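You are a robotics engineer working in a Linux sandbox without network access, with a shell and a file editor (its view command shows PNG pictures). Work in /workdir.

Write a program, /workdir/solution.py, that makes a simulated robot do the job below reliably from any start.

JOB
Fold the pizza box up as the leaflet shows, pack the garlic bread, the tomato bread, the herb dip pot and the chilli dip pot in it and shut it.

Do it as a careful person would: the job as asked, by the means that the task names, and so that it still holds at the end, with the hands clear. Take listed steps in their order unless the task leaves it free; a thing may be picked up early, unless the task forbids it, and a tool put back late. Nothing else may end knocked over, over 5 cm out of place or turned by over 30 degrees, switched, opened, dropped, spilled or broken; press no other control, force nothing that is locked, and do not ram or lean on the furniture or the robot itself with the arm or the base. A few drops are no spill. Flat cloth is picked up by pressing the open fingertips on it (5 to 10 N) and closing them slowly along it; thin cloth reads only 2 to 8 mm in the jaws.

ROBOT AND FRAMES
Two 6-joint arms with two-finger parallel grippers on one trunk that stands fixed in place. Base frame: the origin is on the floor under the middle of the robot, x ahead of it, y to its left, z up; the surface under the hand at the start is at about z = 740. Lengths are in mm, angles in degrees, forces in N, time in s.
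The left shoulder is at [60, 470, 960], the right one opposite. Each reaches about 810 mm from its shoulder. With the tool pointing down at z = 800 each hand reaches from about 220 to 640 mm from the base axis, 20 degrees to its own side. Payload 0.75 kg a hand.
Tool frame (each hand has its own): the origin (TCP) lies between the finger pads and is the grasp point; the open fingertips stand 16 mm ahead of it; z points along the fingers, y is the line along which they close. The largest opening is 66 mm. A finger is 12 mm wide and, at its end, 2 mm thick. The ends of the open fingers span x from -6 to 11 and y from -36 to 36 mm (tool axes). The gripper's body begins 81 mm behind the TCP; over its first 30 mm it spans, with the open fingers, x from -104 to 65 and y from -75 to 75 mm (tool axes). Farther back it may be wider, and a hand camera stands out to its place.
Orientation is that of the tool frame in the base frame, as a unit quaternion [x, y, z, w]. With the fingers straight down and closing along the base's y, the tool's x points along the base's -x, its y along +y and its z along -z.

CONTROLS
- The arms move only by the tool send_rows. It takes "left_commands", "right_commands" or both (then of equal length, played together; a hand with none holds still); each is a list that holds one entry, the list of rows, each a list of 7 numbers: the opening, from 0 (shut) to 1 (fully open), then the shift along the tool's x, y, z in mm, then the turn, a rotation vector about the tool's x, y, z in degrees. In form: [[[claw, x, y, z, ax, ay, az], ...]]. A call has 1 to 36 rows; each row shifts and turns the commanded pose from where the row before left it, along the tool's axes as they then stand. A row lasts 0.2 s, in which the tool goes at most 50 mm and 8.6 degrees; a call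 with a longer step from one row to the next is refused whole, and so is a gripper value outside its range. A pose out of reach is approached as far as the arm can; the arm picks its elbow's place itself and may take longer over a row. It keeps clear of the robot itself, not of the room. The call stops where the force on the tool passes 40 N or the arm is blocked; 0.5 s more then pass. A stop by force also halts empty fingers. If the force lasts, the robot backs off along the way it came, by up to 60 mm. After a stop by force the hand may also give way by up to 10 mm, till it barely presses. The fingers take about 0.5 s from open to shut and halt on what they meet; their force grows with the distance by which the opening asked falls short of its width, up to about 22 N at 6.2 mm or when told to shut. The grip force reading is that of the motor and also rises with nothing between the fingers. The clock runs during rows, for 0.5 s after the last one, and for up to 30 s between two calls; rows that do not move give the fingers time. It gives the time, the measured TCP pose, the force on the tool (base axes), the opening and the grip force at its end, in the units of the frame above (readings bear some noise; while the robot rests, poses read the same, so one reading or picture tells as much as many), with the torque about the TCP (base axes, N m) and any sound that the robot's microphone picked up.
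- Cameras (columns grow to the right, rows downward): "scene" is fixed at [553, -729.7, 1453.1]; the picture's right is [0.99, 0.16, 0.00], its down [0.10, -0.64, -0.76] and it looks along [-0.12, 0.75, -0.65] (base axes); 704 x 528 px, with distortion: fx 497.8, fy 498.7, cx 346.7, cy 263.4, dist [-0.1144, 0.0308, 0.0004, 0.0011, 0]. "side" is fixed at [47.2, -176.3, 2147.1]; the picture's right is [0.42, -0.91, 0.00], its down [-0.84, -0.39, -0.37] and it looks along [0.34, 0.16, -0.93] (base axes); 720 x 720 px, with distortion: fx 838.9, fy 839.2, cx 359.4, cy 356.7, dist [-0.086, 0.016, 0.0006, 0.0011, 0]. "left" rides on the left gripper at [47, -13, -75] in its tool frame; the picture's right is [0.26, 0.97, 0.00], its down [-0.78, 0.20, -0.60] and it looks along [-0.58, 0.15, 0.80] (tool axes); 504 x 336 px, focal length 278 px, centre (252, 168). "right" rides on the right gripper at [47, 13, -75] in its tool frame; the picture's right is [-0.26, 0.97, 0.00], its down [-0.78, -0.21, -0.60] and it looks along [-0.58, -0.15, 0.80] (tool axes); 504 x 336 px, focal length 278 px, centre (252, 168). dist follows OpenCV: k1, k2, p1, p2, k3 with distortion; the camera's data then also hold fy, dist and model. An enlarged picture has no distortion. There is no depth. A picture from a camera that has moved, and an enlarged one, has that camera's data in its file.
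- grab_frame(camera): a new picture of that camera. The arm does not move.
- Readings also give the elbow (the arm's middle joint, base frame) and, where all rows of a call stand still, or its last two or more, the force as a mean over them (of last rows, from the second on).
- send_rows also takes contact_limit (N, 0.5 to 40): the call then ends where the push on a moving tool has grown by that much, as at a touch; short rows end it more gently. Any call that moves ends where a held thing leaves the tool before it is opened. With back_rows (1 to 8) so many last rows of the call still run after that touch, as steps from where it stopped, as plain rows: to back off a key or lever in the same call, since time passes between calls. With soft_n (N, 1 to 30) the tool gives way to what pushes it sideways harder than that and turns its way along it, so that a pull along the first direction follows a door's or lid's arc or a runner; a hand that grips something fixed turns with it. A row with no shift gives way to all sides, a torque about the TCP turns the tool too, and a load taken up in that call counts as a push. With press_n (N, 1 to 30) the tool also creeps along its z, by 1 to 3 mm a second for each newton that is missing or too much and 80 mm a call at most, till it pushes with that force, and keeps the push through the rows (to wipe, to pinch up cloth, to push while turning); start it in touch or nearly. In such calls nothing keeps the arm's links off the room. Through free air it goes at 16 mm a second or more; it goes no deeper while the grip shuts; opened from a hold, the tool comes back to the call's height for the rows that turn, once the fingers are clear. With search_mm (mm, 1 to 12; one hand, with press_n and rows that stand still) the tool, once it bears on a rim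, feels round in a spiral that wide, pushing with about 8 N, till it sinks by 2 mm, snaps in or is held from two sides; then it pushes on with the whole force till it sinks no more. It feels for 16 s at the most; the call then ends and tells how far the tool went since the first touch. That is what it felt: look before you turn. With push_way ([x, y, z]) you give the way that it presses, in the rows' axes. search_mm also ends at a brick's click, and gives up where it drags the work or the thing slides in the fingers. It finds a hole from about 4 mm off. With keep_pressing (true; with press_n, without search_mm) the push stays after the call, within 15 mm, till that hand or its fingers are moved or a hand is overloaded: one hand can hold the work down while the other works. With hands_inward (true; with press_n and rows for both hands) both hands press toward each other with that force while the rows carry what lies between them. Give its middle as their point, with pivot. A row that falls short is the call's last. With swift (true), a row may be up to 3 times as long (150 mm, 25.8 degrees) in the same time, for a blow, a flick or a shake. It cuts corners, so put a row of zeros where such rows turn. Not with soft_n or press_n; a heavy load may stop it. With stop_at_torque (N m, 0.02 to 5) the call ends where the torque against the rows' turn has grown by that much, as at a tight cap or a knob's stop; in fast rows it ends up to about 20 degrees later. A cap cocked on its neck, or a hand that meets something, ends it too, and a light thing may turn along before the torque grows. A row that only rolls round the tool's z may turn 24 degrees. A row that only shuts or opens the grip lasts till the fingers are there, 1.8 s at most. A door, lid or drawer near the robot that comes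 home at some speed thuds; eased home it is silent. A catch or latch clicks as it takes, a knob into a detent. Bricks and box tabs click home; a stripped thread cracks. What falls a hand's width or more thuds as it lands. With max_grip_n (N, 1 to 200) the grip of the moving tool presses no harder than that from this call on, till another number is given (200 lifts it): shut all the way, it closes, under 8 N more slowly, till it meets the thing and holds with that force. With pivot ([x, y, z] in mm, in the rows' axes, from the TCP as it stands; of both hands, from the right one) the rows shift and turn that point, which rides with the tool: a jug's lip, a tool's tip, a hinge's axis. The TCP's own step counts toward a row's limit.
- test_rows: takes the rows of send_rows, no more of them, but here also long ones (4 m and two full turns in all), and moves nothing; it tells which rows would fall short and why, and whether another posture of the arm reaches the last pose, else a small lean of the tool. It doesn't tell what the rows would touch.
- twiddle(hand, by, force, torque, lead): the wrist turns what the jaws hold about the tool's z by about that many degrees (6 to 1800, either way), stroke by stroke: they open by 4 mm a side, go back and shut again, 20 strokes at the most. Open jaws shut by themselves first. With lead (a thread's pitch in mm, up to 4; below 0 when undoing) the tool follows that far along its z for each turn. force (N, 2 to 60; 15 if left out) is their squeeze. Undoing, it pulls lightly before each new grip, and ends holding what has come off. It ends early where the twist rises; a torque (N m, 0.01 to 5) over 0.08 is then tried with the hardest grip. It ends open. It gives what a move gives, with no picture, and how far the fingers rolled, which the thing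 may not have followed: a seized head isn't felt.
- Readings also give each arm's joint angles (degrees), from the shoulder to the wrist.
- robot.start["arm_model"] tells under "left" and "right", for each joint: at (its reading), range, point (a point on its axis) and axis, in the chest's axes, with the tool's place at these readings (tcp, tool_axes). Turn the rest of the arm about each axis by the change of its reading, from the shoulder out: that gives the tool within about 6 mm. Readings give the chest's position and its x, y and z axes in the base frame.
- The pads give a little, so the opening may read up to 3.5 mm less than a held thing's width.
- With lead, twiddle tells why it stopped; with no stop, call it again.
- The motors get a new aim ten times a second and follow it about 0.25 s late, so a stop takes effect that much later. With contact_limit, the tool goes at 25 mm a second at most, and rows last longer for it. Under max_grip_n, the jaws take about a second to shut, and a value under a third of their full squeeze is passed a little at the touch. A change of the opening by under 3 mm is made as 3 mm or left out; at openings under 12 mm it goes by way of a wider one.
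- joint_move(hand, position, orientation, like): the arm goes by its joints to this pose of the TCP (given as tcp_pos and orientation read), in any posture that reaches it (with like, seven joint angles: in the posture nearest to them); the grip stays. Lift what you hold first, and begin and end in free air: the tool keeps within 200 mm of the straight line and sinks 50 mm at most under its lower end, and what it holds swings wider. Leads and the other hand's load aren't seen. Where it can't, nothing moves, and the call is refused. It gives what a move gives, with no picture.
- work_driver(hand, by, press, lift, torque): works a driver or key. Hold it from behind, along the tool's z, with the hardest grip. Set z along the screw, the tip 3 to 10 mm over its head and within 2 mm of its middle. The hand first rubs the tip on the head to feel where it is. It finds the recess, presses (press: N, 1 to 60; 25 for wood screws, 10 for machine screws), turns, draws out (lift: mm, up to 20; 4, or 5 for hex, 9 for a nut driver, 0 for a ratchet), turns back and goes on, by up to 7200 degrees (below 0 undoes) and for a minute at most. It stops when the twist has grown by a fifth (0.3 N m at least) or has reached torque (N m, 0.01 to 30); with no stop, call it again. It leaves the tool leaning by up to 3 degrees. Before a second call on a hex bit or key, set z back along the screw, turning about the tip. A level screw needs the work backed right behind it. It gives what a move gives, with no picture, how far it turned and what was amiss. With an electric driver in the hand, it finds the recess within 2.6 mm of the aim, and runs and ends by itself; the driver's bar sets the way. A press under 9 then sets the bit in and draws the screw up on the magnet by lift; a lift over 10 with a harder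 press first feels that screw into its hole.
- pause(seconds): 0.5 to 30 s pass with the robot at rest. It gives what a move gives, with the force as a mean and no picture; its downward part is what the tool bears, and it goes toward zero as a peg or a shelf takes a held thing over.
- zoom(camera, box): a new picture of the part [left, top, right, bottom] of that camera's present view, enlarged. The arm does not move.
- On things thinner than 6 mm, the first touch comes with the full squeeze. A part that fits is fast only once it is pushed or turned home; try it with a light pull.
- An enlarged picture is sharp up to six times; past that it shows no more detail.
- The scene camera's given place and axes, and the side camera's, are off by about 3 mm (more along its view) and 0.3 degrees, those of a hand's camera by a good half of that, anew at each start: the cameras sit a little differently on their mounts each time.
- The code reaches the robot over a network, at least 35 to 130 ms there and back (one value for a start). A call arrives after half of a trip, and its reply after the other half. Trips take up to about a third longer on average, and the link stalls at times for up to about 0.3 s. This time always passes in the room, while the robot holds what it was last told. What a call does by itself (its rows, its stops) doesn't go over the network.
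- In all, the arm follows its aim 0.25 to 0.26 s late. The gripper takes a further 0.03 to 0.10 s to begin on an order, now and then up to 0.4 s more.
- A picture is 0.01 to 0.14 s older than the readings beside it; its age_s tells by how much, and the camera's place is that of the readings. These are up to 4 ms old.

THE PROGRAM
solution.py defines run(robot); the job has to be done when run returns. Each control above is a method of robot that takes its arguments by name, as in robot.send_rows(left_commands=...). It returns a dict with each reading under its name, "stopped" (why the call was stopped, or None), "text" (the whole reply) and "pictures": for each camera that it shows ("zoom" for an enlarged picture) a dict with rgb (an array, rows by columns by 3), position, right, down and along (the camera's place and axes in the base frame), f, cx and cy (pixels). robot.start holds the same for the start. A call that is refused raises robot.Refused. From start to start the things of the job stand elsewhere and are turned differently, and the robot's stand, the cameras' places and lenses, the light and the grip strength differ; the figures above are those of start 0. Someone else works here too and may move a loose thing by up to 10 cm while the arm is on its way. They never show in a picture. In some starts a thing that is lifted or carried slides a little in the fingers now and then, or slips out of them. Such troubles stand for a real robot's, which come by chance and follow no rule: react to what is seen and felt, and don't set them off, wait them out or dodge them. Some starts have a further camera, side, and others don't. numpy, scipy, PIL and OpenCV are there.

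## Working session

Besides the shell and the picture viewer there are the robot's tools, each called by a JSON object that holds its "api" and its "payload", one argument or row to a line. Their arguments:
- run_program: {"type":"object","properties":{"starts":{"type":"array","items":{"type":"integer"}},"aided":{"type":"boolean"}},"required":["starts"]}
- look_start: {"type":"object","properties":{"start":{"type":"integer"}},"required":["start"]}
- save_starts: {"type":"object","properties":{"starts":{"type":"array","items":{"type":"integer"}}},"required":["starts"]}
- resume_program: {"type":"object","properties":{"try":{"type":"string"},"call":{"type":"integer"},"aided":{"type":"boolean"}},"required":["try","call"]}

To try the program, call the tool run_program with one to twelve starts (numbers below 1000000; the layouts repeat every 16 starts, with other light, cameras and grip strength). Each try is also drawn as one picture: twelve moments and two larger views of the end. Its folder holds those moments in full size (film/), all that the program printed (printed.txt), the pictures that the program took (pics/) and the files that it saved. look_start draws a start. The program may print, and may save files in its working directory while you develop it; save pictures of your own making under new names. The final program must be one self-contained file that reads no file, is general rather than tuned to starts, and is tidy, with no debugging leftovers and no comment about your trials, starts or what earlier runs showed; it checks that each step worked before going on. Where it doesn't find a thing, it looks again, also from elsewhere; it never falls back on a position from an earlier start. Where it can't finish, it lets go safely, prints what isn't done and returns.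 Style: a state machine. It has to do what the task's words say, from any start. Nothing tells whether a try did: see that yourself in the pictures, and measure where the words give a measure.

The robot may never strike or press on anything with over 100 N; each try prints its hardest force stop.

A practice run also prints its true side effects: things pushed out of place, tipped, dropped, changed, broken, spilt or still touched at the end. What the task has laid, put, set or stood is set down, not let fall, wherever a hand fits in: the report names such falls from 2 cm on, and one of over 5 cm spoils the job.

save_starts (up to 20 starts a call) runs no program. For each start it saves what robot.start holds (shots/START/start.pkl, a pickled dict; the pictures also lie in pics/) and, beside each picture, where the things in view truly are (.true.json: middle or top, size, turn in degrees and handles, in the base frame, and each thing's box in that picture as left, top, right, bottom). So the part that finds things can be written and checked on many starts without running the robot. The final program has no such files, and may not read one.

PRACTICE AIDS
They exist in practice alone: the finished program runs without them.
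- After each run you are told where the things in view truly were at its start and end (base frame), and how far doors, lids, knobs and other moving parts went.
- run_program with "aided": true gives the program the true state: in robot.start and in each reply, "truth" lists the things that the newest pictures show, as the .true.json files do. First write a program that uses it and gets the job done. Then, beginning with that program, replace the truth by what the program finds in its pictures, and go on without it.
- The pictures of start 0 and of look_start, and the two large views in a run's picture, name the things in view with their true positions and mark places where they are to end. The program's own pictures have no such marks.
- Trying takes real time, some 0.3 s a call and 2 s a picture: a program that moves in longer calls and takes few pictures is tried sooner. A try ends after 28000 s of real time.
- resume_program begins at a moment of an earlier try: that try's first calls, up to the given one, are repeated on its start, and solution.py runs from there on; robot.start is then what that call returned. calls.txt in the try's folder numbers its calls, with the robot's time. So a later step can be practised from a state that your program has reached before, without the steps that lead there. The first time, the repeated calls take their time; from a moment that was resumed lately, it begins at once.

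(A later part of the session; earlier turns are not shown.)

```bash
cd /workdir && cat src/e_arm.py
```

```text
# ---------------------------------------------------------------------- arms

OPEN = 66.0
TIP = vec(3, 0, 14)
NO_PUSH = np.zeros(3)
# A station: place, axes, opening, push, and the longest step and the fewest rows on the way there.
At = namedtuple("At", "p R gap push step rows", defaults=(None, None, None, None, None, 1))
FINGER_EDGES = np.array([
    [(7.2, -33.5, 18.53), (-3.77, -33.5, 19.04), Y], [(8.81, 33.5, 14.93), (-1.34, 33.5, 14.91), -Y],
    [(-3.94, -33.6, 16.75), (-9.79, -35, -5.29), Y], [(-1.85, 33.6, 13.43), (-8.19, 35, -6.59), -Y],
    [(5.89, -35.5, 21.54), (11.73, -42, -1.56), X], [(9.28, 34, 13.21), (16.03, 38, -11.88), X]])
# The hand as balls (place from the fingertips, radius): first the shut fingers, then the body.
HAND_BALLS = np.array([(0, s * y, z, r) for s in (1, -1) for y, z, r in ((2, -4, 5), (4, -20, 9), (7, -42, 15), (9, -68, 22))]
                      + [(2, -55, -104, 24), (2, 0, -104, 25), (2, 55, -104, 24), (47, 0, -100, 27),
                         (-50, 0, -135, 27), (-97, 0, -135, 29), (0, 0, -150, 35), (0, 0, -205, 40)], float)
FINGERS = 8
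RADII = np.r_[HAND_BALLS[:, 3], [36] * 5]


class Arm:
    """One arm. Its poses are those of the point midway between the fingertips, as they truly stand."""

    def __init__(self, rig, name):
        self.rig, self.name = rig, name
        self.side = 1 if name == "left" else -1
        self.shoulder = vec(*rig.reading["chest position"]) + rig.reading["arm_model"][name]["point"][1]
        self.error = np.zeros(len(ERROR_SPREAD))
        self.mount = np.zeros(3)
        self.aim = self.lead = self.joints()
        self.sent = self.read_pose()
        self.heading, self.trim = np.zeros(6), np.zeros(6)
        self.gap, self.push = OPEN, NO_PUSH

    def read(self, what):
        return np.array(self.rig.reading[f"{self.name}_{what}"], float)

    def width(self):
        return float(self.read("gripper_width"))

    def read_pose(self):
        return self.read("tcp_pos"), Rotation.from_quat(self.read("orientation")).as_matrix()

    def joints(self):
        rough = np.radians(np.delete(self.read("joint angles"), 2)) * MIRROR[self.name]
        fine = inverse(self.shoulder, *self.read_pose(), rough)
        return fine if fine is not None and np.abs(fine - rough).max() < 0.02 else rough

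    def pose_at(self, q):
        p, R = forward(self.shoulder, q, self.error)
        return p + R @ TIP, R

    def pose(self):
        return self.pose_at(self.joints())

    def aimed(self):
        return self.pose_at(self.aim)

    def balls(self, q, gap):
        """The middles of the balls that stand for hand and forearm."""
        elbow, wrist, tcp, R, _ = links(self.shoulder, q, self.error)
        hand = HAND_BALLS[:, :3] + TIP
        hand[:FINGERS, 1] += np.sign(hand[:FINGERS, 1]) * gap / 2
        return np.r_[tcp + hand @ R.T, wrist + np.outer([0.2, 0.4, 0.6, 0.8, 1], elbow - wrist)]

    def solve(self, p, R, like=None, rounds=3):
        """The joint readings at which the fingertips stand at a pose, or None if there are none."""
        offsets = np.radians(self.error[:6])
        q = vec(0, 0, 0, 0, 1, 0) if like is None else like
        tcp, flange = p - R @ TIP, R @ from_rotvec(self.error[18:]).T
        for i in range(rounds):
            tcp = tcp + p - self.pose_at(q)[0] if i else tcp
            q = inverse(self.shoulder, tcp, flange, q + offsets)
            if q is None:
                return None
            q = q - offsets
        return q if np.all(q > LOW + 0.03) and np.all(q < HIGH - 0.03) else None

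    def command_for(self, q, push=NO_PUSH):
        """The pose to ask for so that the joints come to q in spite of weight and friction."""
        give = give_way(self.shoulder, q, push)
        lead = q + give
        self.heading = np.where(np.abs(lead - self.lead) > 2e-4, np.sign(lead - self.lead), self.heading)
        self.heading[1:3] = np.where(np.abs(give) > 0.003, np.sign(give), self.heading)[1:3]
        self.aim, self.lead, self.push = q, lead, push
        sag, friction = sag_and_friction(self.shoulder, q)
        return forward(self.shoulder, lead - sag + friction * self.heading + self.trim)

    def rows_to(self, q, gap, push):
        p, R = self.command_for(q, push)
        p0, R0 = self.sent
        w = rotvec(R0.T @ R)
        n = int(max(np.linalg.norm(p - p0) / 49, np.linalg.norm(w) / 8.5)) + 1
        self.sent, self.gap = (p, R), gap
        return [[float(np.clip(gap / OPEN, 0, 1)), *((R0 @ from_rotvec(w * i / n)).T @ (p - p0) / n).tolist(),
                 *(w / n).tolist()] for i in range(n)]

    def line(self, way, step=25, start=None):
        """Joint readings, openings and pushes along straight lines through a list of stations."""
        (q, gap, push), path = start or (self.aim, self.gap, self.push), []
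        p0, R0 = self.pose_at(q)
        for station in way:
            p, R, end_gap, end_push = (old if new is None else new for old, new in zip((p0, R0, gap, push), station))
            w = rotvec(R0.T @ R)
            n = int(max(np.linalg.norm(p - p0) / (station.step or step), np.linalg.norm(w) / 6,
                        np.linalg.norm(end_push - push) / 8, station.rows - 1)) + 1
            for t in np.arange(1, n + 1) / n:
                q = self.solve(p0 + t * (p - p0), R0 @ from_rotvec(t * w), q)
                if q is None:
                    raise Trouble(f"the {self.name} arm cannot reach {np.round(p)}")
                path.append((q, gap + t * (end_gap - gap), push + t * (end_push - push)))
            p0, R0, gap, push = p, R, end_gap, end_push
        return path

    def sweep(self, start, q, gap, pace=1.0):
        """The same along a straight line in the joints."""
        poses = [self.pose_at(start + t * (q - start)) for t in np.linspace(0, 1, 9)]
        length = sum(max(np.linalg.norm(b[0] - a[0]) / 36, np.linalg.norm(rotvec(a[1].T @ b[1])) / 7)
                     for a, b in zip(poses, poses[1:]))
        n = int(length / pace) + 2
        return [(start + t * (q - start), gap, NO_PUSH) for t in np.arange(1, n + 1) / n]

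    def move(self, *way, step=25, **options):
        self.rig.play({self: self.line(way, step)}, **options)

    def grip(self, gap, rows=1, **options):
        self.rig.play({self: [(self.aim, gap, self.push)] * rows}, **options)

    def leave(self, gap=None, up=60, **options):
        """Stops pushing, sets the opening and goes straight up."""
        self.move(At(gap=gap, push=NO_PUSH, rows=3), At(self.aimed()[0] + up * Z), **options)

    def settle(self, within=0.8):
        """Takes out what is left between the aim and the readings. The hand must be free."""
        for _ in range(3):
            miss = self.aim - self.joints()
            if np.linalg.norm(self.pose()[0] - self.aimed()[0]) < within:
                break
            matters = np.abs(miss) > np.radians([0.04, 0.04, 0.06, 0.12, 0.12, 0.5])
            self.heading = np.where(matters, np.sign(miss), self.heading)
            self.trim = np.clip(self.trim + 0.8 * miss * matters, -0.012, 0.012)
            self.grip(self.gap)

    def is_astray(self):
        """Whether a free hand stands somewhere else than it was sent."""
        (p, R), (aim, aimed_axes) = self.pose(), self.aimed()
        return np.linalg.norm(p - aim) > 15 or np.linalg.norm(rotvec(R @ aimed_axes.T)) > 3.5

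    def resync(self):
        """After a stop the commanded pose is not known: sets it anew where the hand stands."""
        self.aim = self.lead = self.joints()
        self.heading, self.trim = np.zeros(6), np.zeros(6)
        self.sent = p, R = self.command_for(self.aim)
        try:
            self.rig.call("joint_move", hand=self.name, position=p.tolist(),
                          orientation=Rotation.from_matrix(R).as_quat().tolist(),
                          like=np.insert(np.degrees(self.aim * MIRROR[self.name]), 2, 0).tolist())
        except self.rig.robot.Refused:
            self.sent = self.read_pose()

    def shot(self):
        """A picture from the hand's camera, with the camera's place in the tool's frame, and the joints."""
        view = View(self.rig.call("grab_frame", camera=self.name)["pictures"][self.name])
        p, R = self.read_pose()
        view.doubt = vec(0.4, 0.4, 1.2)
        return view.placed(R.T @ (view.p - p), R.T @ view.R), self.joints()

    def in_room(self, view, q):
        p, R = forward(self.shoulder, q, self.error)
        return view.placed(p + R @ (view.p + self.mount), R @ view.R)

    def view(self):
        return self.in_room(*self.shot())

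    def find_mount(self, views):
        """Measures where the camera sits from the outline of the open fingers in its pictures."""
        mirror = vec(1, self.side, 1)
        t = np.linspace(0.12, 0.88, 10)[:, None]
        P = np.concatenate([a + t * (b - a) for a, b, _ in FINGER_EDGES]) * mirror
        along = np.repeat([unit(b - a) for a, b, _ in FINGER_EDGES], len(t), 0) * mirror
        out = np.repeat(FINGER_EDGES[:, 2], len(t), 0) * mirror
        bright = np.percentile([v.rgb.max(-1) for v in views], 70, axis=0).astype(np.float32)
        dark = -cv2.GaussianBlur(bright, (0, 0), 0.7)
        view = views[0].placed(np.mean([v.p for v in views], 0), views[0].R)
        x = np.zeros(3)
        for reach in (18, 10, 5, 3):
            q, n = view.placed(view.p + x, view.R).normals(P, along, out)
            offset, found = steepest(*falls(dark, np.zeros(dark.shape), q, n, reach), 15)
            hits = q + offset[:, None] * n
            for _ in range(4):
                r, J = jacobian(lambda x: ((view.placed(view.p + x, view.R).project(P) - hits) * n).sum(1), x)
                w = found / (1 + (4 * r / reach)**2)
                x = x - np.linalg.solve(J.T @ (J * w[:, None]) + 0.05 * np.eye(3), J.T @ (w * r))
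        self.mount = x

    def calibrate(self, shots, blank):
        """Fits the arm's build errors to pictures of the flat blank. Returns how many pictures agree."""
        self.find_mount([view for view, _ in shots])
        for reaches, spread in (((45, 32, 22, 14, 8, 5, 3), (12, 5)), ((20, 12, 6, 3), (8, 2.5)), ((6, 3, 3), (6, 1.5))):
            sightings = []
            for view, q in shots:
                tcp, R = forward(self.shoulder, q, self.error)
                x, information, count = fit_camera(self.in_room(view, q), blank, tcp, reaches, spread)
                if count > 28:
                    doubt = np.linalg.inv(information + 1e-4 * np.eye(6)) + np.diag(np.repeat([0.35, 0.1], 3)**2)
                    weight = np.linalg.cholesky(np.linalg.inv(doubt)).T
                    sightings.append((q, tcp + x[:3], from_rotvec(x[3:]) @ R, weight))
            if not sightings:
                return 0

            def misfit(e):
                poses = [forward(self.shoulder, q, e) for q, *_ in sightings]
                return np.concatenate([weight @ np.r_[p - tcp, rotvec(R @ seen.T)]
                                       for (p, R), (_, tcp, seen, weight) in zip(poses, sightings)] + [e / ERROR_SPREAD])

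            fit = least_squares(misfit, self.error, loss="soft_l1", max_nfev=25)
            self.error = fit.x
        misses = np.linalg.norm(fit.fun[:6 * len(sightings)].reshape(-1, 6), axis=1)
        DEBUG(self.name, "calib", misses, self.error, self.mount)
        return int((misses < 5).sum())


def fit_camera(view, box, about, reaches, spread):
    """Shifts and turns a camera about a point till the box's outline fits its picture.

    Returns the correction, its information matrix and how many edge points fit."""
    x, prior = np.zeros(6), np.diag(1 / np.repeat(spread, 3)**2)
    for reach in reaches:
        seen = view.moved(x, about)
        edges = box.edges(seen)
        offset, found = find_edges(seen, edges, reach)
        found &= edges.outer
        P, n, hits = edges.P[found], edges.n[found], (edges.q + offset[:, None] * edges.n)[found]
        for _ in range(4):
            r, J = jacobian(lambda x: ((view.moved(x, about).project(P) - hits) * n).sum(1), x)
            w = 1 / (1 + (6 * r / reach)**2)**2 / (0.17 * reach)**2
            information = J.T @ (J * w[:, None])
            x = x - np.linalg.solve(information + prior, J.T @ (w * r) + prior @ x)
    return x, information, int((np.abs(r) < 0.8).sum())


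class Rig:
    """The robot: its newest readings and its two arms."""

    def __init__(self, robot):
        self.robot, self.reading = robot, robot.start
        self.clicks = 0
        self.left, self.right = self.arms = [Arm(self, name) for name in HANDS]

    def call(self, control, **arguments):
        reply = getattr(self.robot, control)(**arguments)
        if "left_tcp_pos" in reply:
            self.reading = reply
        lines = reply["text"].split("\n")
        self.clicks += sum(line.count("click") for line in lines if line.startswith("heard"))
        cut_short = reply.get("stopped") or "".join(line for line in lines if "out of reach" in line)
        if cut_short and control != "joint_move":
            for arm in self.arms:
                arm.gap = arm.gap if arm.gap == 0 else arm.width()
                arm.resync()
            raise Stopped(cut_short)
        return reply

    def wait(self, seconds):
        self.call("pause", seconds=seconds)

    def play(self, paths, **options):
        """Plays joint paths of one arm or both."""
        rows = {arm: [] for arm in paths}
        for i in range(max(map(len, paths.values()))):
            parts = {arm: arm.rows_to(*path[min(i, len(path) - 1)]) for arm, path in paths.items()}
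            for arm, part in parts.items():
                rows[arm] += part + [[part[-1][0]] + [0.0] * 6] * (max(map(len, parts.values())) - len(part))
        for i in range(0, max(map(len, rows.values())), 36):
            self.call("send_rows", **{f"{arm.name}_commands": [r[i:i + 36]] for arm, r in rows.items()}, **options)
```

```bash
cd /workdir && cat src/f_work.py
```

```text
# ------------------------------------------------- planning, looking and holding

# A move that one arm may make in several postures. `options` lists (cost, posture), `way(posture, box)`
# gives its stations in the room, and the balls from index `shun` on have to keep clear of the box.
Move = namedtuple("Move", "arm options way shun but", defaults=(FINGERS, None))
Choice = namedtuple("Choice", "score room posture balls")
Hold = namedtuple("Hold", "hand spot gap force options")
NO_CHOICE = Choice(-np.inf, -1, None, None)
TOUCHING = len(RADII) - 1
# The share of the way by which dragged card stays behind the fingers.
SLIP = 0.12


def across(out, leans=(0, 8, 16, 24, 32)):
    """Postures that close along `out`, with the wrist leaning to either side."""
    return [(0.6 * abs(lean), turn(out, lean) @ axes(s * cross(out, Z)))
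            for s in (1, -1) for lean in sorted({*leans, *(-x for x in leans)})]


def on_box(arm, options, way, shun=FINGERS):
    """A move whose stations are given in the box's frame."""
    return Move(arm, options, lambda posture, box: box.place(way(posture)), shun)


def corner_lift(R):
    """How much higher than its lowest corner the middle of a leaning fingertip is."""
    return 5.5 * abs(R[2, 0]) * Z


HOLDS = {
    "lid's end": Hold("right", vec(0, -300, 3), 50, 20, [(0.3 * lean + 6 * (s > 0), axes(s * Y, -lean * Y))
                                                         for s in (1, -1) for lean in (10, 20, 30)]),
    "front": Hold("left", vec(0, 170, 3), 50, 20, [(0, axes(s * Y, 15 * Y)) for s in (1, -1)]),
    "floor from behind": Hold("right", vec(0, -55, 2), 12, 18, [(0.3 * t, turn(Y, -t) @ axes(-Y, -lean * Y))
                                                                for lean in (25, 32, 39) for t in (0, 10, 20)]),
    "floor from the front": Hold("left", vec(0, -60, 3.5), 0, 20, [(c, turn(X, -38) @ R) for c, R in across(Y, (0, 8))]),
    "lid": Hold("left", vec(0, -155, 0), 10, 18, [(0.3 * abs(lean - 40), axes(-Y, lean * Y)) for lean in (35, 40, 45)]),
}


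class Worker:
    """What the robot knows of box and room, and the moves that all steps of the job share."""

    def __init__(self, robot):
        self.rig = Rig(robot)
        self.left, self.right = self.rig.arms
        self.scene = View(robot.start["pictures"]["scene"])
        self.room = Room()
        self.box = None
        self.unsure = {}
        self.holding = None
        self.locked = self.just_found = False

    def other(self, arm):
        return self.right if arm is self.left else self.left

    def go(self, arm, *way, **options):
        arm.move(*self.box.place(way), **options)

    # Planning

    def other_balls(self, arm):
        other = self.other(arm)
        return other.balls(other.aim, other.gap)

    def clearance(self, arm, q, gap, obstacles, shun=0, but=None):
        """The least distance of an arm from table, room, box and other arm."""
        balls, (surface, others) = arm.balls(q, gap), obstacles
        least = min(self.room.clearance(balls, RADII, but), (balls[:, 2] - RADII - TABLE)[FINGERS:].min())
        if surface is not None:
            least = min(least, (cdist(balls[shun:], surface).min(1) - RADII[shun:]).min())
        if others is not None:
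            least = min(least, (cdist(balls, others) - RADII - RADII[:, None]).min())
        return least

    def choose(self, move, box, others):
        """The posture that leaves the most room, in the joints and around the arm, for its cost."""
        best, obstacles = NO_CHOICE, (box and box.surface(), others)
        for cost, posture in sorted(move.options, key=lambda option: option[0]):
            q, room = None, 22
            for station in move.way(posture, box):
                if room <= max(best.score + cost, 0):
                    break
                q = move.arm.solve(station.p, station.R, q, rounds=2)
                if q is None:
                    room = -1
                    break
                lead = q if station.push is None else q + give_way(move.arm.shoulder, q, station.push)
                room = min(room, np.degrees(min((lead - LOW).min(), (HIGH - lead).min(), q[4] - 0.09, 0.8 * (q[2] - 0.4))))
                gap = OPEN if station.gap is None else station.gap
                room = min(room, self.clearance(move.arm, q, gap, obstacles, move.shun, move.but) + 3)
            if room > max(best.score + cost, 0):
                best = Choice(room - cost, room, posture, move.arm.balls(q, gap))
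        return best

    def posture_for(self, move):
        choice = self.choose(move, self.box, self.other_balls(move.arm))
        if choice is NO_CHOICE:
            raise Trouble(f"the {move.arm.name} arm has no room for its move")
        DEBUG(*(["   posture", move.arm.name, round(choice.room), round(choice.room - choice.score)] if choice.room < 12 else []))
        return choice.posture

    def swing(self, arm, goal, lowest=85):
        """Goes up, across and down to a station in the room, high enough to clear everything."""
        if not arm.push.any() and arm.is_astray():
            DEBUG("   astray", arm.name, arm.pose()[0] - arm.aimed()[0])
            arm.resync()
        obstacles, best = (self.box and self.box.surface(), self.other_balls(arm)), (np.inf, None, None)
        gap = arm.gap if goal.gap is None else goal.gap
        for via, height in [(via, height) for via in (False, True) for height in range(lowest, 300, 45)]:
            ends = [self.above(arm, *arm.aimed(), height, arm.aim), self.above(arm, goal.p, goal.R, height, None)]
            if ends[0] is None or ends[1] is None:
                continue
            stops = [ends[0][1], *([self.home_joints(arm)] if via else []), ends[1][1]]
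            way = stops[:1] + [q for a, b in zip(stops, stops[1:]) for q, _, _ in arm.sweep(a, b, gap, 1.3)]
            rooms = vec(*(min(self.clearance(arm, q, gap, obstacles), arm.pose_at(q)[0][2] - TABLE - 25) for q in way))
            steps = np.arange(len(way))
            lack = (np.minimum(np.minimum(rooms[0] + 3 * steps, rooms[-1] + 3 * steps[::-1]), 14) - rooms).max()
            if lack < best[0]:
                best = (lack, ends[0][0], stops)
            if lack < 1:
                break
        lack, top, stops = best
        DEBUG(*(["   swing", arm.name, "lacks", lack] if lack > 4 else []))
        if lack > 17:
            raise Trouble(f"the {arm.name} arm has no free way to {np.round(goal.p)}")
        path = arm.line([At(top, push=NO_PUSH)])
        for a, b in zip([path[-1][0], *stops[1:]], stops[1:]):
            path += arm.sweep(a, b, gap)
        arm.trim = np.zeros(6)
        self.rig.play({arm: path + arm.line([At(goal.p)], start=path[-1])})

    @staticmethod
    def above(arm, p, R, height, like):
        """A place that the arm can reach at that height, over p if it can, and its joints there."""
        p = vec(p[0], p[1], max(p[2], TABLE + height))
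        for back in range(0, 61, 12):
            place = p + back * unit((arm.shoulder - p) * [1, 1, 0])
            q = arm.solve(place, R, like)
            if q is not None and (q[2] > 0.35 or like is not None):
                return place, q
        return None

    @staticmethod
    def home_joints(arm):
        return arm.solve(vec(310, 440 * arm.side, TABLE + 260), axes(X))

    def is_parked(self, arm):
        return np.abs(arm.aim - self.home_joints(arm)).max() < 0.05

    def park(self, arm):
        if not self.is_parked(arm):
            self.swing(arm, At(*arm.pose_at(self.home_joints(arm)), OPEN), 130)

    def arrange(self, moves, inset, hold=None):
        """Moves the box, if need be, to where the moves can be made, `inset` from the table's edge or more."""
        def rate(box):
            choices = [self.choose(self.hold_move(hold), box, None)] if hold else []
            for move in moves:
                if not any(choice is NO_CHOICE for choice in choices):
                    beside = hold and move.arm.name != HOLDS[hold].hand
                    choices.append(self.choose(move, box, choices[0].balls if beside else None))
            spare = np.clip(self.room.clearance(box.surface()), 0, 40)
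            return (min(spare / 2, *(min(c.room, c.score / 2 + 2) for c in choices)),
                    math.sqrt(spare) + sum(math.sqrt(14 * np.clip(c.room, 0, 14)) - 0.3 * (c.room - c.score) for c in choices))

        nearest = self.room.edge + inset
        for attempt in range(3):
            here = self.box
            room, score = rate(here) if here.origin[0] > nearest - 6 and abs(here.yaw) < 7 else (-1, -np.inf)
            if room > (5 if attempt == 0 else 2):
                return
            places = [here.at(x, y, 0) for x in max(nearest + 4, 375) + vec(0, 20, 45) for y in range(50, 250, 15)]
            rated = [(rate(box)[1] - 0.02 * np.linalg.norm(box.origin - here.origin), box)
                     for box in places if self.can_slide(box)]
            gain, goal = max(rated + [(score + 3, here)], key=lambda pair: pair[0])
            if gain == -np.inf:
                raise NoRoom("there is no place for the box that suits the next move")
            if goal is here:
                return
            self.slide_box(goal)

    def can_slide(self, goal):
        """Whether the box, on its way there, keeps clear of what else is on the table."""
        rooms = [self.room.clearance(Box(self.box.state + t * (goal.state - self.box.state)).surface())
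                 for t in (0, 0.33, 0.67, 1)]
        return min(rooms[1:3]) > min(rooms[0] - 2, 5) and rooms[3] > 8

    def slide_box(self, goal):
        """Takes the locked box along by its front wall. Before that it is dragged, by both hands if it has to turn."""
        DEBUG("slide", self.box.state[:3], "to", goal.state[:3])
        spots = {self.left: vec(0, 93, 27) if self.locked else vec(0, 30, CARD)}
        if not self.locked and abs(self.box.yaw - goal.yaw) > 4:
            spots[self.right] = vec(0, -250, CARD)
        self.release()
        self.park(self.right)
        ways, beyond = {}, Box(goal.state + (0 if self.locked else SLIP) * (goal.state - self.box.state))
        for arm, spot in spots.items():
            def way(R, box):
                return [b.place([At(spot + corner_lift(R), R, 30 if self.locked else 50)])[0] for b in (box, beyond)]

            R = self.hover(Move(arm, across(Y) if self.locked else across(X) + across(Y), way))
            ways[arm] = start, end = way(R, self.box)
            if self.locked:
                arm.move(start)
                self.pinch(arm, "the front wall", 5)
            else:
                arm.move(At(start.p + 6 * Z), start._replace(step=3), At(push=-10 * Z))
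        rows = 6 + int(max(np.linalg.norm(end.p - start.p) for start, end in ways.values()) / 7)
        self.rig.play({arm: arm.line([At(end.p, end.R, push=arm.push + (2 if self.locked else 5) * unit(end.p - start.p),
                                         rows=rows), At(rows=2)]) for arm, (start, end) in ways.items()})
        self.box = goal
        for arm, (start, _) in ways.items():
            arm.leave(start.gap)
        self.park(self.right)
        self.inspect(self.left, 25)

    # Looking

    def look(self, arm, leeway=4):
        """Brings the box up to date from a picture of a hand's camera."""
        seen = track([arm.view()], self.box, leeway, self.unsure)
        DEBUG_LOOK(self, arm, seen, leeway)
        if seen.count / max(seen.share, 0.01) < 15 and leeway < 10:
            return
        trusted, self.just_found = self.just_found and leeway < 10, False
        if seen.share >= 0.6:
            self.box, self.unsure = seen.box, {}
        elif not trusted:
            raise Trouble("the box does not look as expected")

    def face(self, arm, target, heading, distance=290):
        """Brings a hand's camera to look down at a place in the room, along a level heading if it can."""
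        def way(posture, box):
            spin, lean, farther = posture
            R = axes(turn(Z, spin) @ heading, lean * unit((arm.shoulder - target) * [1, 1, 0]))
            sight = R @ unit(vec(-0.5, 0.1 * arm.side, 0.85))
            return [At(target - (distance + farther) * sight + R @ vec(-44, 13 * arm.side, 89), R, OPEN)]

        move = Move(arm, [(abs(spin) / 5 + lean / 3 + farther / 10, (spin, lean, farther)) for lean in (0, 15, 30)
                          for spin in (0, 25, -25, 50, -50, 90, -90) for farther in (0, 60, 120)], way, 0)
        self.swing(arm, way(self.posture_for(move), self.box)[0])

    def inspect(self, arm, leeway=10, target=None):
        """Looks at the box from its own end of the table."""
        target = target or ((0, 80, 10) if arm is self.left else (0, -240, 10))
        self.face(arm, self.box.P(*target), -arm.side * self.box.V, 290 if arm is self.left else 320)
        self.look(arm, leeway)

    def scene_view(self):
        view = View(self.rig.call("grab_frame", camera="scene")["pictures"]["scene"])
        view.doubt = vec(3, 3, 3)
        return view.placed(self.scene.p, self.scene.R)

    def find_box_again(self):
        """Looks for the box with both hands and the scene camera, doubting the creases last worked on."""
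        self.park(self.left)
        self.park(self.right)
        views = [self.scene_view()]
        for arm, v in ((self.left, 40), (self.right, -150)):
            self.face(arm, self.box.P(0, v, 0), -arm.side * self.box.V, 400)
            views.append(arm.view())
            self.park(arm)
        doubted = {name: (angle, max(spread, 15)) for name, (angle, spread) in self.unsure.items()}
        seen = track(views, self.box, 25, doubted)
        if seen.share < 0.8:
            doubted = {**{name: (self.box[name], 15) for name in NAMES if self.box[name]}, **doubted}
            seen = max(seen, track(views, search_near(views, seen.box), 20, doubted), key=lambda s: s.count)
        DEBUG_LOOK(self, None, seen, 25, views)
        self.box, self.unsure, self.just_found = seen.box, {}, seen.share > 0.8

    # Holding and getting ready

    def pinch(self, arm, what, least=0.8, **options):
        arm.grip(0, max_grip_n=200, **options)
        DEBUG("   pinch", what, arm.width())
        if arm.width() < least:
            raise Trouble(f"the {arm.name} hand has missed {what}")

    def hold_move(self, name):
        hold = HOLDS[name]
        return on_box(getattr(self.rig, hold.hand), hold.options, lambda R: [
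            At(hold.spot + corner_lift(R) + up * Z, R, hold.gap) for up in (70, 0)])

    def hold(self, name):
        """Has one hand press a part of the box on the table."""
        self.release()
        move = self.hold_move(name)
        over, down = move.way(self.posture_for(move), self.box)
        self.swing(move.arm, over)
        self.holding = name
        move.arm.move(At(down.p + 5 * Z), down._replace(step=3), At(push=-HOLDS[name].force * Z))
        if name == "lid":
            self.box, self.unsure["base"] = self.box.folded({"back wall": 0, "lid": 0}), (6, 8)

    def release(self):
        if self.holding:
            name, self.holding = self.holding, None
            if name == "lid":
                self.box = self.box.folded({"base": 0})
                self.unsure.pop("base", None)
                self.unsure.update({"back wall": (15, 12), "lid": (-2, 6)})
            getattr(self.rig, HOLDS[name].hand).leave(up=75)

    def hover(self, move, up=60):
        """Chooses a posture, goes over the move's first station and looks. Returns the posture."""
        posture = self.posture_for(move)
        first = move.way(posture, self.box)[0]
        self.swing(move.arm, first._replace(p=first.p + up * Z, gap=OPEN))
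        self.look(move.arm, 10 if self.unsure else 4)
        first = move.way(posture, self.box)[0]
        move.arm.move(At(first.p + up * Z, first.R, first.gap))
        return posture

    def prepare(self, move, hold=None, inset=95, also=(), up=60):
        """Gets box and other hand ready for a move, and hovers over its first station."""
        self.arrange([move, *also], inset, hold)
        held = hold and hold == self.holding and self.other(move.arm).push.any()
        if not held or self.choose(move, self.box, self.other_balls(move.arm)).room < 8:
            self.release()
            self.park(move.arm if hold else self.other(move.arm))
            if hold:
                self.hold(hold)
        return self.hover(move, up)

    def back_off(self):
        """After trouble: lets go of the box and draws both hands clear."""
        for arm in self.rig.arms:
            p, R = arm.aimed()
            if not self.is_parked(arm):
                arm.move(At(gap=min(arm.width() + 16, OPEN), push=NO_PUSH, rows=3), max_grip_n=200)
                clear = self.above(arm, p - 45 * R[:, 2], R, 0, arm.aim)
                if clear:
                    arm.move(At(clear[0]), step=10)
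        self.release()
```

```bash
cd /workdir && cat src/g_fold.py
```

```text
# ------------------------------------------------------------------- folding

# Where on its crease each panel is worked, and how far it reaches from there.
CREASES = {"near wall": (vec(-91.5, 30, 1.5), 48), "far wall": (vec(91.5, 30, 1.5), 48),
           "near wing": (vec(-87.2, -282, 1.5), 39.8), "far wing": (vec(87.2, -282, 1.5), 39.8),
           "inner wall": (vec(0, 151.3, 1.5), 47.4), "flap": (vec(0, -327.5, 1.5), 38.3)}
# The least angle for each. The wings have to clear the side walls, while the flap has to stay springy.
LID_EDGES = {"far wing": 89, "near wing": 89, "flap": 62}


def heading(angle, out=Y):
    """The way along a panel that has risen from `out` by an angle, and the way out of its outer face."""
    return out * cos(angle) + Z * sin(angle), out * sin(angle) - Z * cos(angle)


def on_inner_wall(wall, slope, r, off):
    """A point r along the inner wall and `off` outside it, given the slopes of front wall and inner wall."""
    along, outside = heading(slope)
    return vec(0, 96.3, 1.5) + 47.7 * heading(wall)[0] + 7 * heading((wall + slope) / 2)[0] + r * along + off * outside


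def on_lid(wall, lid, s, off=0):
    """A point s along the lid and `off` outside it, given the angles of back wall and lid."""
    along, outside = heading(wall + lid, -Y)
    return vec(0, -96.5, 1.5) + 48 * heading(wall, -Y)[0] + s * along + off * outside


class Folder(Worker):
    """The ways of folding card."""

    def pry(self, arm, name, hold=None):
        """Lifts a flat panel a little: one finger presses behind its crease, the other levers its edge up."""
        (crease, length), out = CREASES[name], PANELS[name][1]

        def lever(R, roll, width):
            T = turn(cross(out, Z), roll)
            return At(crease + (length - 61.5) * out + 1.5 * Z + corner_lift(R) + T @ out * width / 2, T @ R)

        def way(R):
            over = lever(R, -2.6, OPEN)
            return [over, lever(R, 22, 58), lever(R, 44, 40), over._replace(p=over.p + 60 * Z, gap=OPEN)]

        R = self.prepare(on_box(arm, across(out), way), hold)
        start = lever(R, -4, OPEN)
        self.go(arm, At(start.p + 7 * Z, start.R))
        arm.settle()
        self.unsure[name] = (20, 10)
        with suppress(Stopped):
            self.go(arm, At(start.p + 1.5 * Z, step=4), At(push=-21 * Z))
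            for roll in np.arange(-3.4, 0.5, 0.6):
                if arm.read("wrist_torque") @ self.box.B @ cross(out, Z) < -0.3:
                    break
                self.go(arm, lever(R, roll, OPEN))
            self.go(arm, At(push=-21 * Z - 4.5 * out))
            arm.grip(0, max_grip_n=17)
            DEBUG_W(arm)
            behind, rolls = np.clip(arm.width() - length, 0, 26), np.linspace(3.5, 44.5, 8)
            widths = [behind * cos(roll) + math.sqrt(length**2 - (behind * sin(roll))**2) for roll in rolls]
            arm.gap = min(widths[-1] - 3, widths[0] - 8)
            self.go(arm, *(lever(R, roll, width)._replace(push=-21 * Z - 4.5 * out * (roll < 20))
                           for roll, width in zip(rolls, widths)), At(push=-14 * Z, rows=5))
            DEBUG_W(arm)
        DEBUG_W(arm, True)
        p, rolled = arm.aimed()
        arm.move(At(gap=min(arm.width() + 7, OPEN), push=-4 * Z, rows=4), At(push=NO_PUSH), At(p - 12 * rolled[:, 2], rows=3),
                 *self.box.place(way(R)[-1:]), max_grip_n=200)

    def bend(self, arm, name, past, seconds, rest, hold=None, deepest=26):
        """Pinches a raised panel, stands it up and rolls it `past` the upright for some seconds."""
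        (crease, length), out = CREASES[name], PANELS[name][1]

        def pinched(R, angle, roll=0):
            along, outside = heading(angle, out)
            depth = min(deepest, length * sin(max(self.box[name], 14)) - 4.5)
            width = (depth * cos(angle) + CARD) / sin(angle)
            T = turn(cross(out, Z), roll)
            p = length * along + 1.5 * outside - out * width / 2 - depth * Z
            return At(crease + T @ p, T @ R, min(width + 22, OPEN))

        def way(R):
            return [pinched(R, max(self.box[name], 14))] + [pinched(R, 90, roll) for roll in (0, past / 2, past)]

        R = self.prepare(on_box(arm, across(out), way), hold)
        self.go(arm, way(R)[0])
        arm.settle(1.5)
        self.unsure[name] = (rest, 14)
        arm.grip(0, max_grip_n=200)
        rising = [pinched(R, angle) for angle in np.linspace(max(self.box[name], 14), 90, 8)[1:]]
        rolling = [pinched(R, 90, roll) for roll in np.linspace(0, past, 2 + past // 7)]
        self.go(arm, *(s._replace(gap=0, push=-3 * Z) for s in rising + rolling))
        DEBUG_W(arm, True)
        if seconds:
            self.rig.wait(seconds)
        self.go(arm, *(s._replace(gap=0) for s in rolling[-2::-1]))
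        arm.leave(40)

    def press_over(self, arm, name, end, hold):
        """Presses a panel that stands about half way over on to its parent, so that it rests a little past upright."""
        (crease, length), out = CREASES[name], PANELS[name][1]

        def pressing(R, angle, share=1.0):
            along, outside = heading(angle, out)
            return At(crease + (length - 9) * along + 2.5 * outside - 25.5 * out, R, 50, -share * max(angle - 80, 0) * 0.16 * outside)

        def behind(R):
            edge = length * cos(min(self.box[name], 80)) + 8
            return At(crease + (edge - 25.5) * out + max((length - 7) * sin(self.box[name]) - 7, 8) * Z, R, 50)

        R = self.prepare(on_box(arm, across(out), lambda R: [behind(R), pressing(R, 90), pressing(R, end)]), hold)
        self.unsure[name] = (0.66 * end - 10, 12)
        self.go(arm, behind(R))
        self.go(arm, *(pressing(R, angle) for angle in np.linspace(80, end, 10)), step=6)
        DEBUG_MISS(self, arm)
        self.rig.wait(8)
        self.go(arm, *(pressing(R, angle, 0.5) for angle in np.linspace(end, 70, 8)[1:]))
        arm.leave()

    def ear_move(self, arm, name):
        """Pinching an ear from above and turning the hand about its crease."""
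        out, ahead = SIDES[name.split()[0]] * X, PANELS[name][1]

        def turned(posture, angle, gap=None):
            flip, lean, tilt = posture
            T = turn(cross(out, ahead), angle)
            R = turn(Y, -tilt) @ turn(X, lean) @ T @ axes(flip * ahead)
            slack, inward = 6 + 30 * abs(R[2, 1]), T @ -out
            p = (91.5 + 28.5 * cos(self.box[PANELS[name][0]])) * out + 93.2 * ahead + 30 * Z + 44 * T @ ahead + inward * (slack - 3) / 4 + 16 * R[:, 2]
            return At(p, R, gap or slack, inward * angle / 100)

        options = [(0.6 * abs(lean) + tilt, (flip, lean * -arm.side, tilt))
                   for flip in (1, -1) for lean in (0, 8, 16, 24, 30, -10) for tilt in (0, 8)]
        return on_box(arm, options, lambda posture: [turned(posture, min(self.box[name], 0), 30)] + [
            turned(posture, angle) for angle in (30, 60, 90, 120, 152)]), turned

    def turn_ear(self, arm, name, hold):
        move, turned = self.ear_move(arm, name)
        posture = self.prepare(move, hold, inset=72)
        start, wall = min(self.box[name], 90), PANELS[name][0]
        self.go(arm, turned(posture, start, 30)._replace(push=NO_PUSH))
        arm.settle(1.5)
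        self.unsure.update({name: (88, 20), wall: (self.box[wall] - 3, 6)})
        self.go(arm, turned(posture, start)._replace(rows=2), *(turned(posture, a) for a in np.linspace(start, 152, 16)[1:]))
        self.rig.wait(7)
        with suppress(Stopped):
            self.go(arm, *(turned(posture, angle) for angle in np.linspace(152, 90, 5)[1:]))
        arm.leave(24)

    def lift_front(self):
        """Gets a finger under the inner wall's edge, pinches it and draws the front wall up by it."""
        arm = self.left

        def scooping(R, wall, slope, beyond, tilt=25, gap=OPEN):
            edge = on_inner_wall(wall, slope, 47.7, 1.5)
            tip = vec(0, edge[1] + beyond, max(edge[2] - 15, 1)) + corner_lift(R)
            return At(tip - heading(-tilt)[0] * gap / 2, turn(X, -tilt) @ R, gap)

        def pinched(R, wall, slope, width):
            return At(on_inner_wall(wall, slope, 47.7, 1.5) - Y * width / 2 - 14 * Z, R, 0)

        def way(R):
            wall = self.box["front wall"]
            slope = min(wall + self.box["wall top"] + self.box["inner wall"], 90)
            return [scooping(R, wall, slope, 8), scooping(R, wall, slope, -9),
                    scooping(R, max(wall + 4, 12), max(slope + 4, 32), -7, 15, 50)] + [
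                pinched(R, *stage) for stage in ((20, 45, 14), (45, 70, 6), (70, 90, 3), (88, 105, 3)) if stage[0] > wall + 4]

        R = self.prepare(on_box(arm, across(Y), way), "floor from behind", 90, self.locking_moves())
        first, *rest = way(R)
        self.go(arm, At(first.p + 5 * Z))
        arm.settle(1.5)
        self.unsure.update({"front wall": (10, 15), "wall top": (9, 3), "inner wall": (10, 8)})
        self.go(arm, first._replace(push=-3 * Z, rows=3), rest[0], rest[1]._replace(push=NO_PUSH), *rest[2:], step=5, max_grip_n=200)
        self.pinch(arm, "the inner wall")
        self.unsure.update({"front wall": (50, 15), "inner wall": (15, 8)})
        self.rig.wait(5)
        self.go(arm, pinched(R, 65, 80, 3), step=8)
        arm.leave(OPEN, 40)

    def locking_moves(self):
        """The left hand squeezing the double wall, and the right one lying across its top,
        with its camera on one side of the near wall or the other."""
        def lying(posture):
            u, spin, lean = posture
            R, top = turn(Z, spin) @ axes(Y, -lean * Y), vec(u, 102, 58)
            return [At(top + vec(0, -100, 62), R, 0), At(top + 14 * Z, R, 0), At(top, R, 0, -28 * Z)]

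        return [on_box(self.left, [(0, axes(X)), (5, axes(-X))], lambda R: [At(vec(0, 150, 90), R), At(vec(0, 90, 16), R)]),
                on_box(self.right, [(abs(lean - 72) / 2, (u, spin, lean)) for lean in (72, 67, 76)
                                    for u, spin in ((-50, 0), (-80, -13))], lying, TOUCHING)]

    def roll_front(self):
        """Rolls the inner wall over the ears into the box and leaves the double wall squeezed."""
        arm, (squeezing, lying) = self.left, self.locking_moves()

        def pushing(R, wall, slope, gap=None, force=0, tilt=15, clear=0):
            if slope <= 105:
                tip = on_inner_wall(wall, slope, 47.7, 1.5) + vec(0, 9 + clear, -12)
            else:
                slack = 4 * max(sin(slope), 0) + 3 * np.clip((230 - slope) / 40, 0, 1)
                tip = on_inner_wall(wall, slope, 38, 2.5) + (slack + clear) * Y
            gap = gap or min(OPEN, (101 - tip[1]) / cos(tilt))
            return At(tip + heading(-tilt)[0] * gap / 2, turn(X, -tilt) @ R, gap, -force * heading(slope)[1])

        def way(R):
            wall = self.box["front wall"]
            slope = min(wall + self.box["wall top"] + self.box["inner wall"], 180)
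            stages = [(65, 85, 50, 1), (75, 105, 50, 1), (84, 120, 60, 2), (87, 135, 66, 2), (88, 150, 66, 2),
                      (88, 165, 66, 3), (88, 180, 66, 4), (88, 195, 56, 4), (88, 210, None, 5), (88, 225, None, 5, 8),
                      (89, 240, None, 5, 0)]
            return [pushing(R, wall, slope, 50 if slope < 105 else OPEN, clear=clear) for clear in (10, 0)] + [
                pushing(R, *stage) for stage in stages if stage[1] > slope + 3]

        R = self.prepare(on_box(arm, squeezing.options, way, TOUCHING), "floor from behind", 90, [lying], 50)
        self.unsure.update({"front wall": (65, 25), "wall top": (55, 20), "inner wall": (65, 30)})
        self.go(arm, way(R)[0])
        self.go(arm, *way(R)[1:], step=6)
        DEBUG_TELL(self, "rolled", arm)
        self.squeeze_front(R)

    def squeeze_front(self, R):
        """Squeezes the double wall. The hand rolls meanwhile, which lifts the tabs over the floor to their slots."""
        arm = self.left

        def squeezing(tilt, width, rows=4):
            return At(vec(0, 98, 49) + turn(X, tilt) @ vec(0, -width / 2, -30), turn(X, tilt) @ R, 0, 3 * Y, rows=rows)

        for _ in range(3):
            gap = arm.width() + 12
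            tip = vec(0, ((arm.pose()[0] - self.box.origin) @ self.box.V) - arm.width() / 2 + 2, 16)
            self.go(arm, At(tip + heading(14)[0] * gap / 2, turn(X, 14) @ R, gap, 4 * Y, rows=4))
            self.go(arm, squeezing(14, 26, 5), At(rows=2), squeezing(9, 19), squeezing(4, 14), squeezing(0, 11),
                    squeezing(-5, 9), At(rows=2), squeezing(0, 9)._replace(push=NO_PUSH), At(rows=2))
            DEBUG_TELL(self, "squeezed", arm)
            if 4 < arm.width() < 11:
                return
        raise Trouble("the inner wall has not gone in")

    def press_tabs_home(self):
        """The right hand presses on the double wall's top while the left one drags the inner wall down."""
        left, right, lying = self.left, self.right, self.locking_moves()[1]
        clicks, gripped = self.rig.clicks, left.aimed()[0]
        self.release()
        far, near, down = lying.way(self.posture_for(lying), self.box)
        right.move(At(right.aimed()[0] - 80 * self.box.V + 30 * Z))
        self.swing(right, far)
        for ahead in (0, 5, -3):
            right.move(At(near.p + ahead * self.box.V))
            right.settle()
            right.move(At(down.p + ahead * self.box.V, step=3), At(push=-16 * Z, rows=4))
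            for force in (24, 29):
                if right.read("contact_force")[2] < 28:
                    right.move(At(push=-force * Z, rows=3), At(rows=2))
            DEBUG_TELL(self, 'pressed', right)
            left.move(At(gripped - 7 * Z, push=-23 * Z, rows=5), At(rows=2))
            DEBUG_TELL(self, 'dragged', left)
            left.move(At(push=NO_PUSH), At(gripped, gap=14, rows=3), At(rows=2))
            DEBUG_TELL(self, 'opened', right)
            if self.rig.clicks == clicks:
                left.grip(0, 3)
            right.move(At(push=NO_PUSH), At(near.p))
            if self.rig.clicks > clicks:
                break
        right.move(far)
        left.leave(50)
        if self.rig.clicks > clicks:
            self.unsure.update({"front wall": (88, 4), "wall top": (82, 4), "inner wall": (98, 6)})

    def press_down(self, spot, out, gap, force, seconds, inset=80):
        """Presses on a place of the box with the tips of the left hand."""
        arm = self.left
        R = self.prepare(on_box(arm, across(out, (0, 8, 16)), lambda R: [At(spot + corner_lift(R), R, gap)]), inset=inset)
        self.go(arm, At(spot + corner_lift(R) + 12 * Z), At(spot + corner_lift(R), step=4), At(push=-force * Z, rows=3))
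        DEBUG_MISS(self, arm)
        self.rig.wait(seconds)
        arm.leave()

    def lift_lid(self):
        """Takes the flap, draws back wall and lid upright, and lays them back for the work on wings and flap."""
        arm = self.right

        def holding(R, wall, lid, pull=0):
            return At(on_lid(wall, lid, 183) + 28 * heading(60, -Y)[0], turn(X, 30) @ R, 0, pull * heading(wall + lid, -Y)[0])

        def way(R):
            edge = on_lid(0, 0, 183) + 38.3 * heading(max(self.box["flap"], 16), -Y)[0]
            return [At(edge + vec(0, 7, -8), turn(X, 20) @ R, 28)] + [
                holding(R, *stage) for stage in ((0, 0), (20, 3, 2), (40, 5, 5), (62, 8, 9), (82, 10, 12))]

        R = self.prepare(on_box(arm, across(Y, (0, 8, 16)), way, TOUCHING), "floor from the front")
        stations = way(R)
        self.go(arm, stations[0])
        arm.settle(1.5)
        self.unsure.update({"flap": (20, 15)})
        arm.grip(0, max_grip_n=200)
        self.go(arm, stations[1], step=6)
        self.pinch(arm, "the flap")
        self.unsure.update({"back wall": (20, 20), "lid": (0, 10)})
        self.go(arm, *stations[2:], step=12)
        DEBUG_SNAP(self, "lid up")
        self.pinch(arm, "the flap")
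        self.go(arm, *(holding(R, *stage) for stage in ((62, 8, 4), (40, 5, 3), (20, 3, 3), (0, 0, 3))), step=12)
        arm.move(At(push=-5 * Z))
        self.unsure = {"flap": (25, 15)}
        self.hold("lid")
        arm.leave(30)

    def prop_lid(self):
        """Lifts the lid by its near wing, so that it stays far enough off the table for a hand to get under it."""
        arm = self.right

        def holding(R, wall, lid, pull=0):
            return At(on_lid(wall, lid, 105, -20) - 83 * X, turn(X, 18 - 0.68 * (wall + lid)) @ turn(Y, 8) @ R, 0,
                      pull * heading(wall + lid, -Y)[0])

        def way(R):
            wall = self.box["back wall"]
            return [holding(R, wall, self.box["lid"])._replace(gap=30)] + [
                holding(R, *stage) for stage in ((22, 3, 3), (42, 5, 7), (66, 6, 10)) if stage[0] > wall]

        R = self.prepare(on_box(arm, across(X, (0,)), way, TOUCHING), "floor from the front")
        self.go(arm, way(R)[0])
        self.pinch(arm, "the wing")
        self.unsure.update({"back wall": (20, 12), "lid": (0, 6), "flap": (self.box["flap"] - 3, 5)})
        self.go(arm, *way(R)[1:], step=10)
        DEBUG_SNAP(self, "propping")
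        self.rig.wait(8)
        self.go(arm, holding(R, 48, 4, 3), holding(R, 32, 1), step=10)
        DEBUG_SNAP(self, "lowered")
        arm.leave(30)

    def closing_moves(self):
        """The right hand pushing the lid up and over from below, and the left one keeping the box in place."""
        def pushing(wall, lid, s, lean, gap, force=0):
            return At(on_lid(wall, lid, s, 2.5) - heading(lean)[0] * gap / 2, turn(X, lean) @ axes(X), gap, force * Y)

        def under(_):
            wall = min(self.box["back wall"] + self.box["lid"], 40)
            stages = [(18, 1, 165, 64, 0), (28, 4, 165, 68, 0), (45, 10, 150, 70, 0), (58, 15, 115, 72, 20),
                      (68, 17, 80, 72, 50, 1), (78, 18, 60, 72, 66, 3), (90, 18, 57, 72, 66, 5)]
            first = pushing(max(wall - 5, 4), 0, 168, np.interp(wall, [9, 18], [50, 66]), 0)
            return [At(first.p + vec(0, -50, 60), turn(X, 50) @ axes(X), 0), At(first.p + vec(0, -38, 3), first.R, 0),
                    first] + [pushing(*stage) for stage in stages if stage[0] > wall]

        def over(_):
            return [pushing(*stage) for stage in ((90, 38, 54, 62, 66, 6), (90, 55, 52, 50, 66, 6), (90, 66, 54, 42, 66, 3))]

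        def stopping(R):
            return [At(vec(0, 93, 27), R, 28)] + [
                At(vec(0, 98.5, z) + heading(180 - lean)[0] * gap / 2, turn(X, -lean) @ R, gap, -force * Y)
                for lean, gap, z, force in ((0, 26, 32, 3), (20, 40, 34, 5), (40, 50, 36, 5), (60, 40, 36, 5), (60, 28, 36, 5))]

        return (on_box(self.left, across(Y, (0,)), stopping, TOUCHING),
                on_box(self.right, [(0, None)], under, TOUCHING), on_box(self.right, [(0, None)], over, TOUCHING))

    def bring_lid_over(self):
        """Pushes the back wall up and the lid over till its wings have entered the box."""
        left, right, (stopping, under, over) = self.left, self.right, self.closing_moves()
        R = self.prepare(stopping, inset=100, also=(under, over))
        pinching, *stop = stopping.way(R, self.box)
        left.move(pinching)
        self.pinch(left, "the front wall", 5)
        left.move(At(push=-6 * Z))
        high, low, *rising = under.way(None, self.box)
        self.swing(right, high, 130)
        right.move(low)
        self.unsure.update({"back wall": (50, 25), "lid": (20, 20)})
        right.move(*rising, step=8)
        DEBUG_SNAP(self, "wall up")
        left.move(stop[0]._replace(rows=4), *stop[1:])
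        for station in over.way(None, self.box):
            self.rig.play({right: right.line([station], 8), left: left.line([At(push=-station.push)])})
        away = At(stop[-1].p + 36 * self.box.V + 10 * Z, push=NO_PUSH)
        self.rig.play({right: right.line([At(push=NO_PUSH)]), left: left.line([away])})
        DEBUG_SNAP(self, "ajar")
        self.box = self.box.folded({"back wall": 89, "lid": 62})
        self.unsure.update({"back wall": (89, 3), "lid": (62, 10)})

    def tucking_move(self):
        """One finger on the lid takes it down while the other tucks the flap in behind the front wall."""
        def forked(R, slope, s, lean, gap, back=0, down=0):
            tip = on_lid(89, 91 - slope, s, 2)
            return At(tip + heading(-lean)[0] * gap / 2, turn(X, -lean) @ R, gap, -back * Y - down * Z)

        def way(R):
            slope = max(180 - self.box["back wall"] - self.box["lid"], 15)
            s = np.interp(self.box["flap"], [35, 70], [174, 159])
            return [forked(R, *stage) for stage in (
                (slope + 4, s, 20, 60), ((slope + 15) / 2, s, 20, 58), (15, s, 20, 56), (15, 153, 27, 46, 1),
                (14, 147, 34, 36, 2), (8, 146, 38, 34, 2, 1), (7, 149, 12, 44, 0, 1), (6, 149, 8, OPEN, 0, 2),
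                (0, 149, 8, OPEN, 0, 5))]

        return on_box(self.left, across(Y, (0, 8)), way, TOUCHING)

    def back_up_lid(self):
        """Puts the right hand behind a lid that stands ajar, so that the box cannot slide away."""
        behind = self.closing_moves()[2].way(None, self.box)[-1]._replace(push=NO_PUSH)
        self.swing(self.right, behind._replace(p=behind.p + self.box.B @ vec(0, -50, 40)))
        self.unsure.update({"back wall": (88, 4), "lid": (max(self.box["lid"], 60), 10)})
        self.right.move(behind, step=8)

    def press_lid_shut(self):
        """Shuts the lid. The flap springs against the inner wall and holds it down."""
        arm, move = self.left, self.tucking_move()
        posture = self.hover(move, 40)
        if self.box["back wall"] + self.box["lid"] < 138:
            self.unsure.update({"back wall": (60, 25), "lid": (35, 20), "near wing": (90, 12), "far wing": (90, 12)})
            raise Trouble("the wings have not entered the box")
        stations = move.way(posture, self.box)
        self.unsure.update({"back wall": (87, 4), "lid": (90, 15), "flap": (85, 15)})
        arm.move(*(station._replace(rows=5) for station in stations[:6]), step=5)
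        DEBUG_TELL(self, "tuck", arm, (0, 60, 60), 110)
        arm.move(*(station._replace(rows=4) for station in stations[6:]), At(push=-7 * Z, rows=3), step=5)
        self.rig.wait(8)
        self.right.move(At(self.right.aimed()[0] + self.box.B @ vec(0, -40, 40), push=NO_PUSH))
        arm.move(At(push=NO_PUSH, rows=3), At(arm.aimed()[0] + 120 * Z), step=8)
        DEBUG_SNAP(self, "let go")
```

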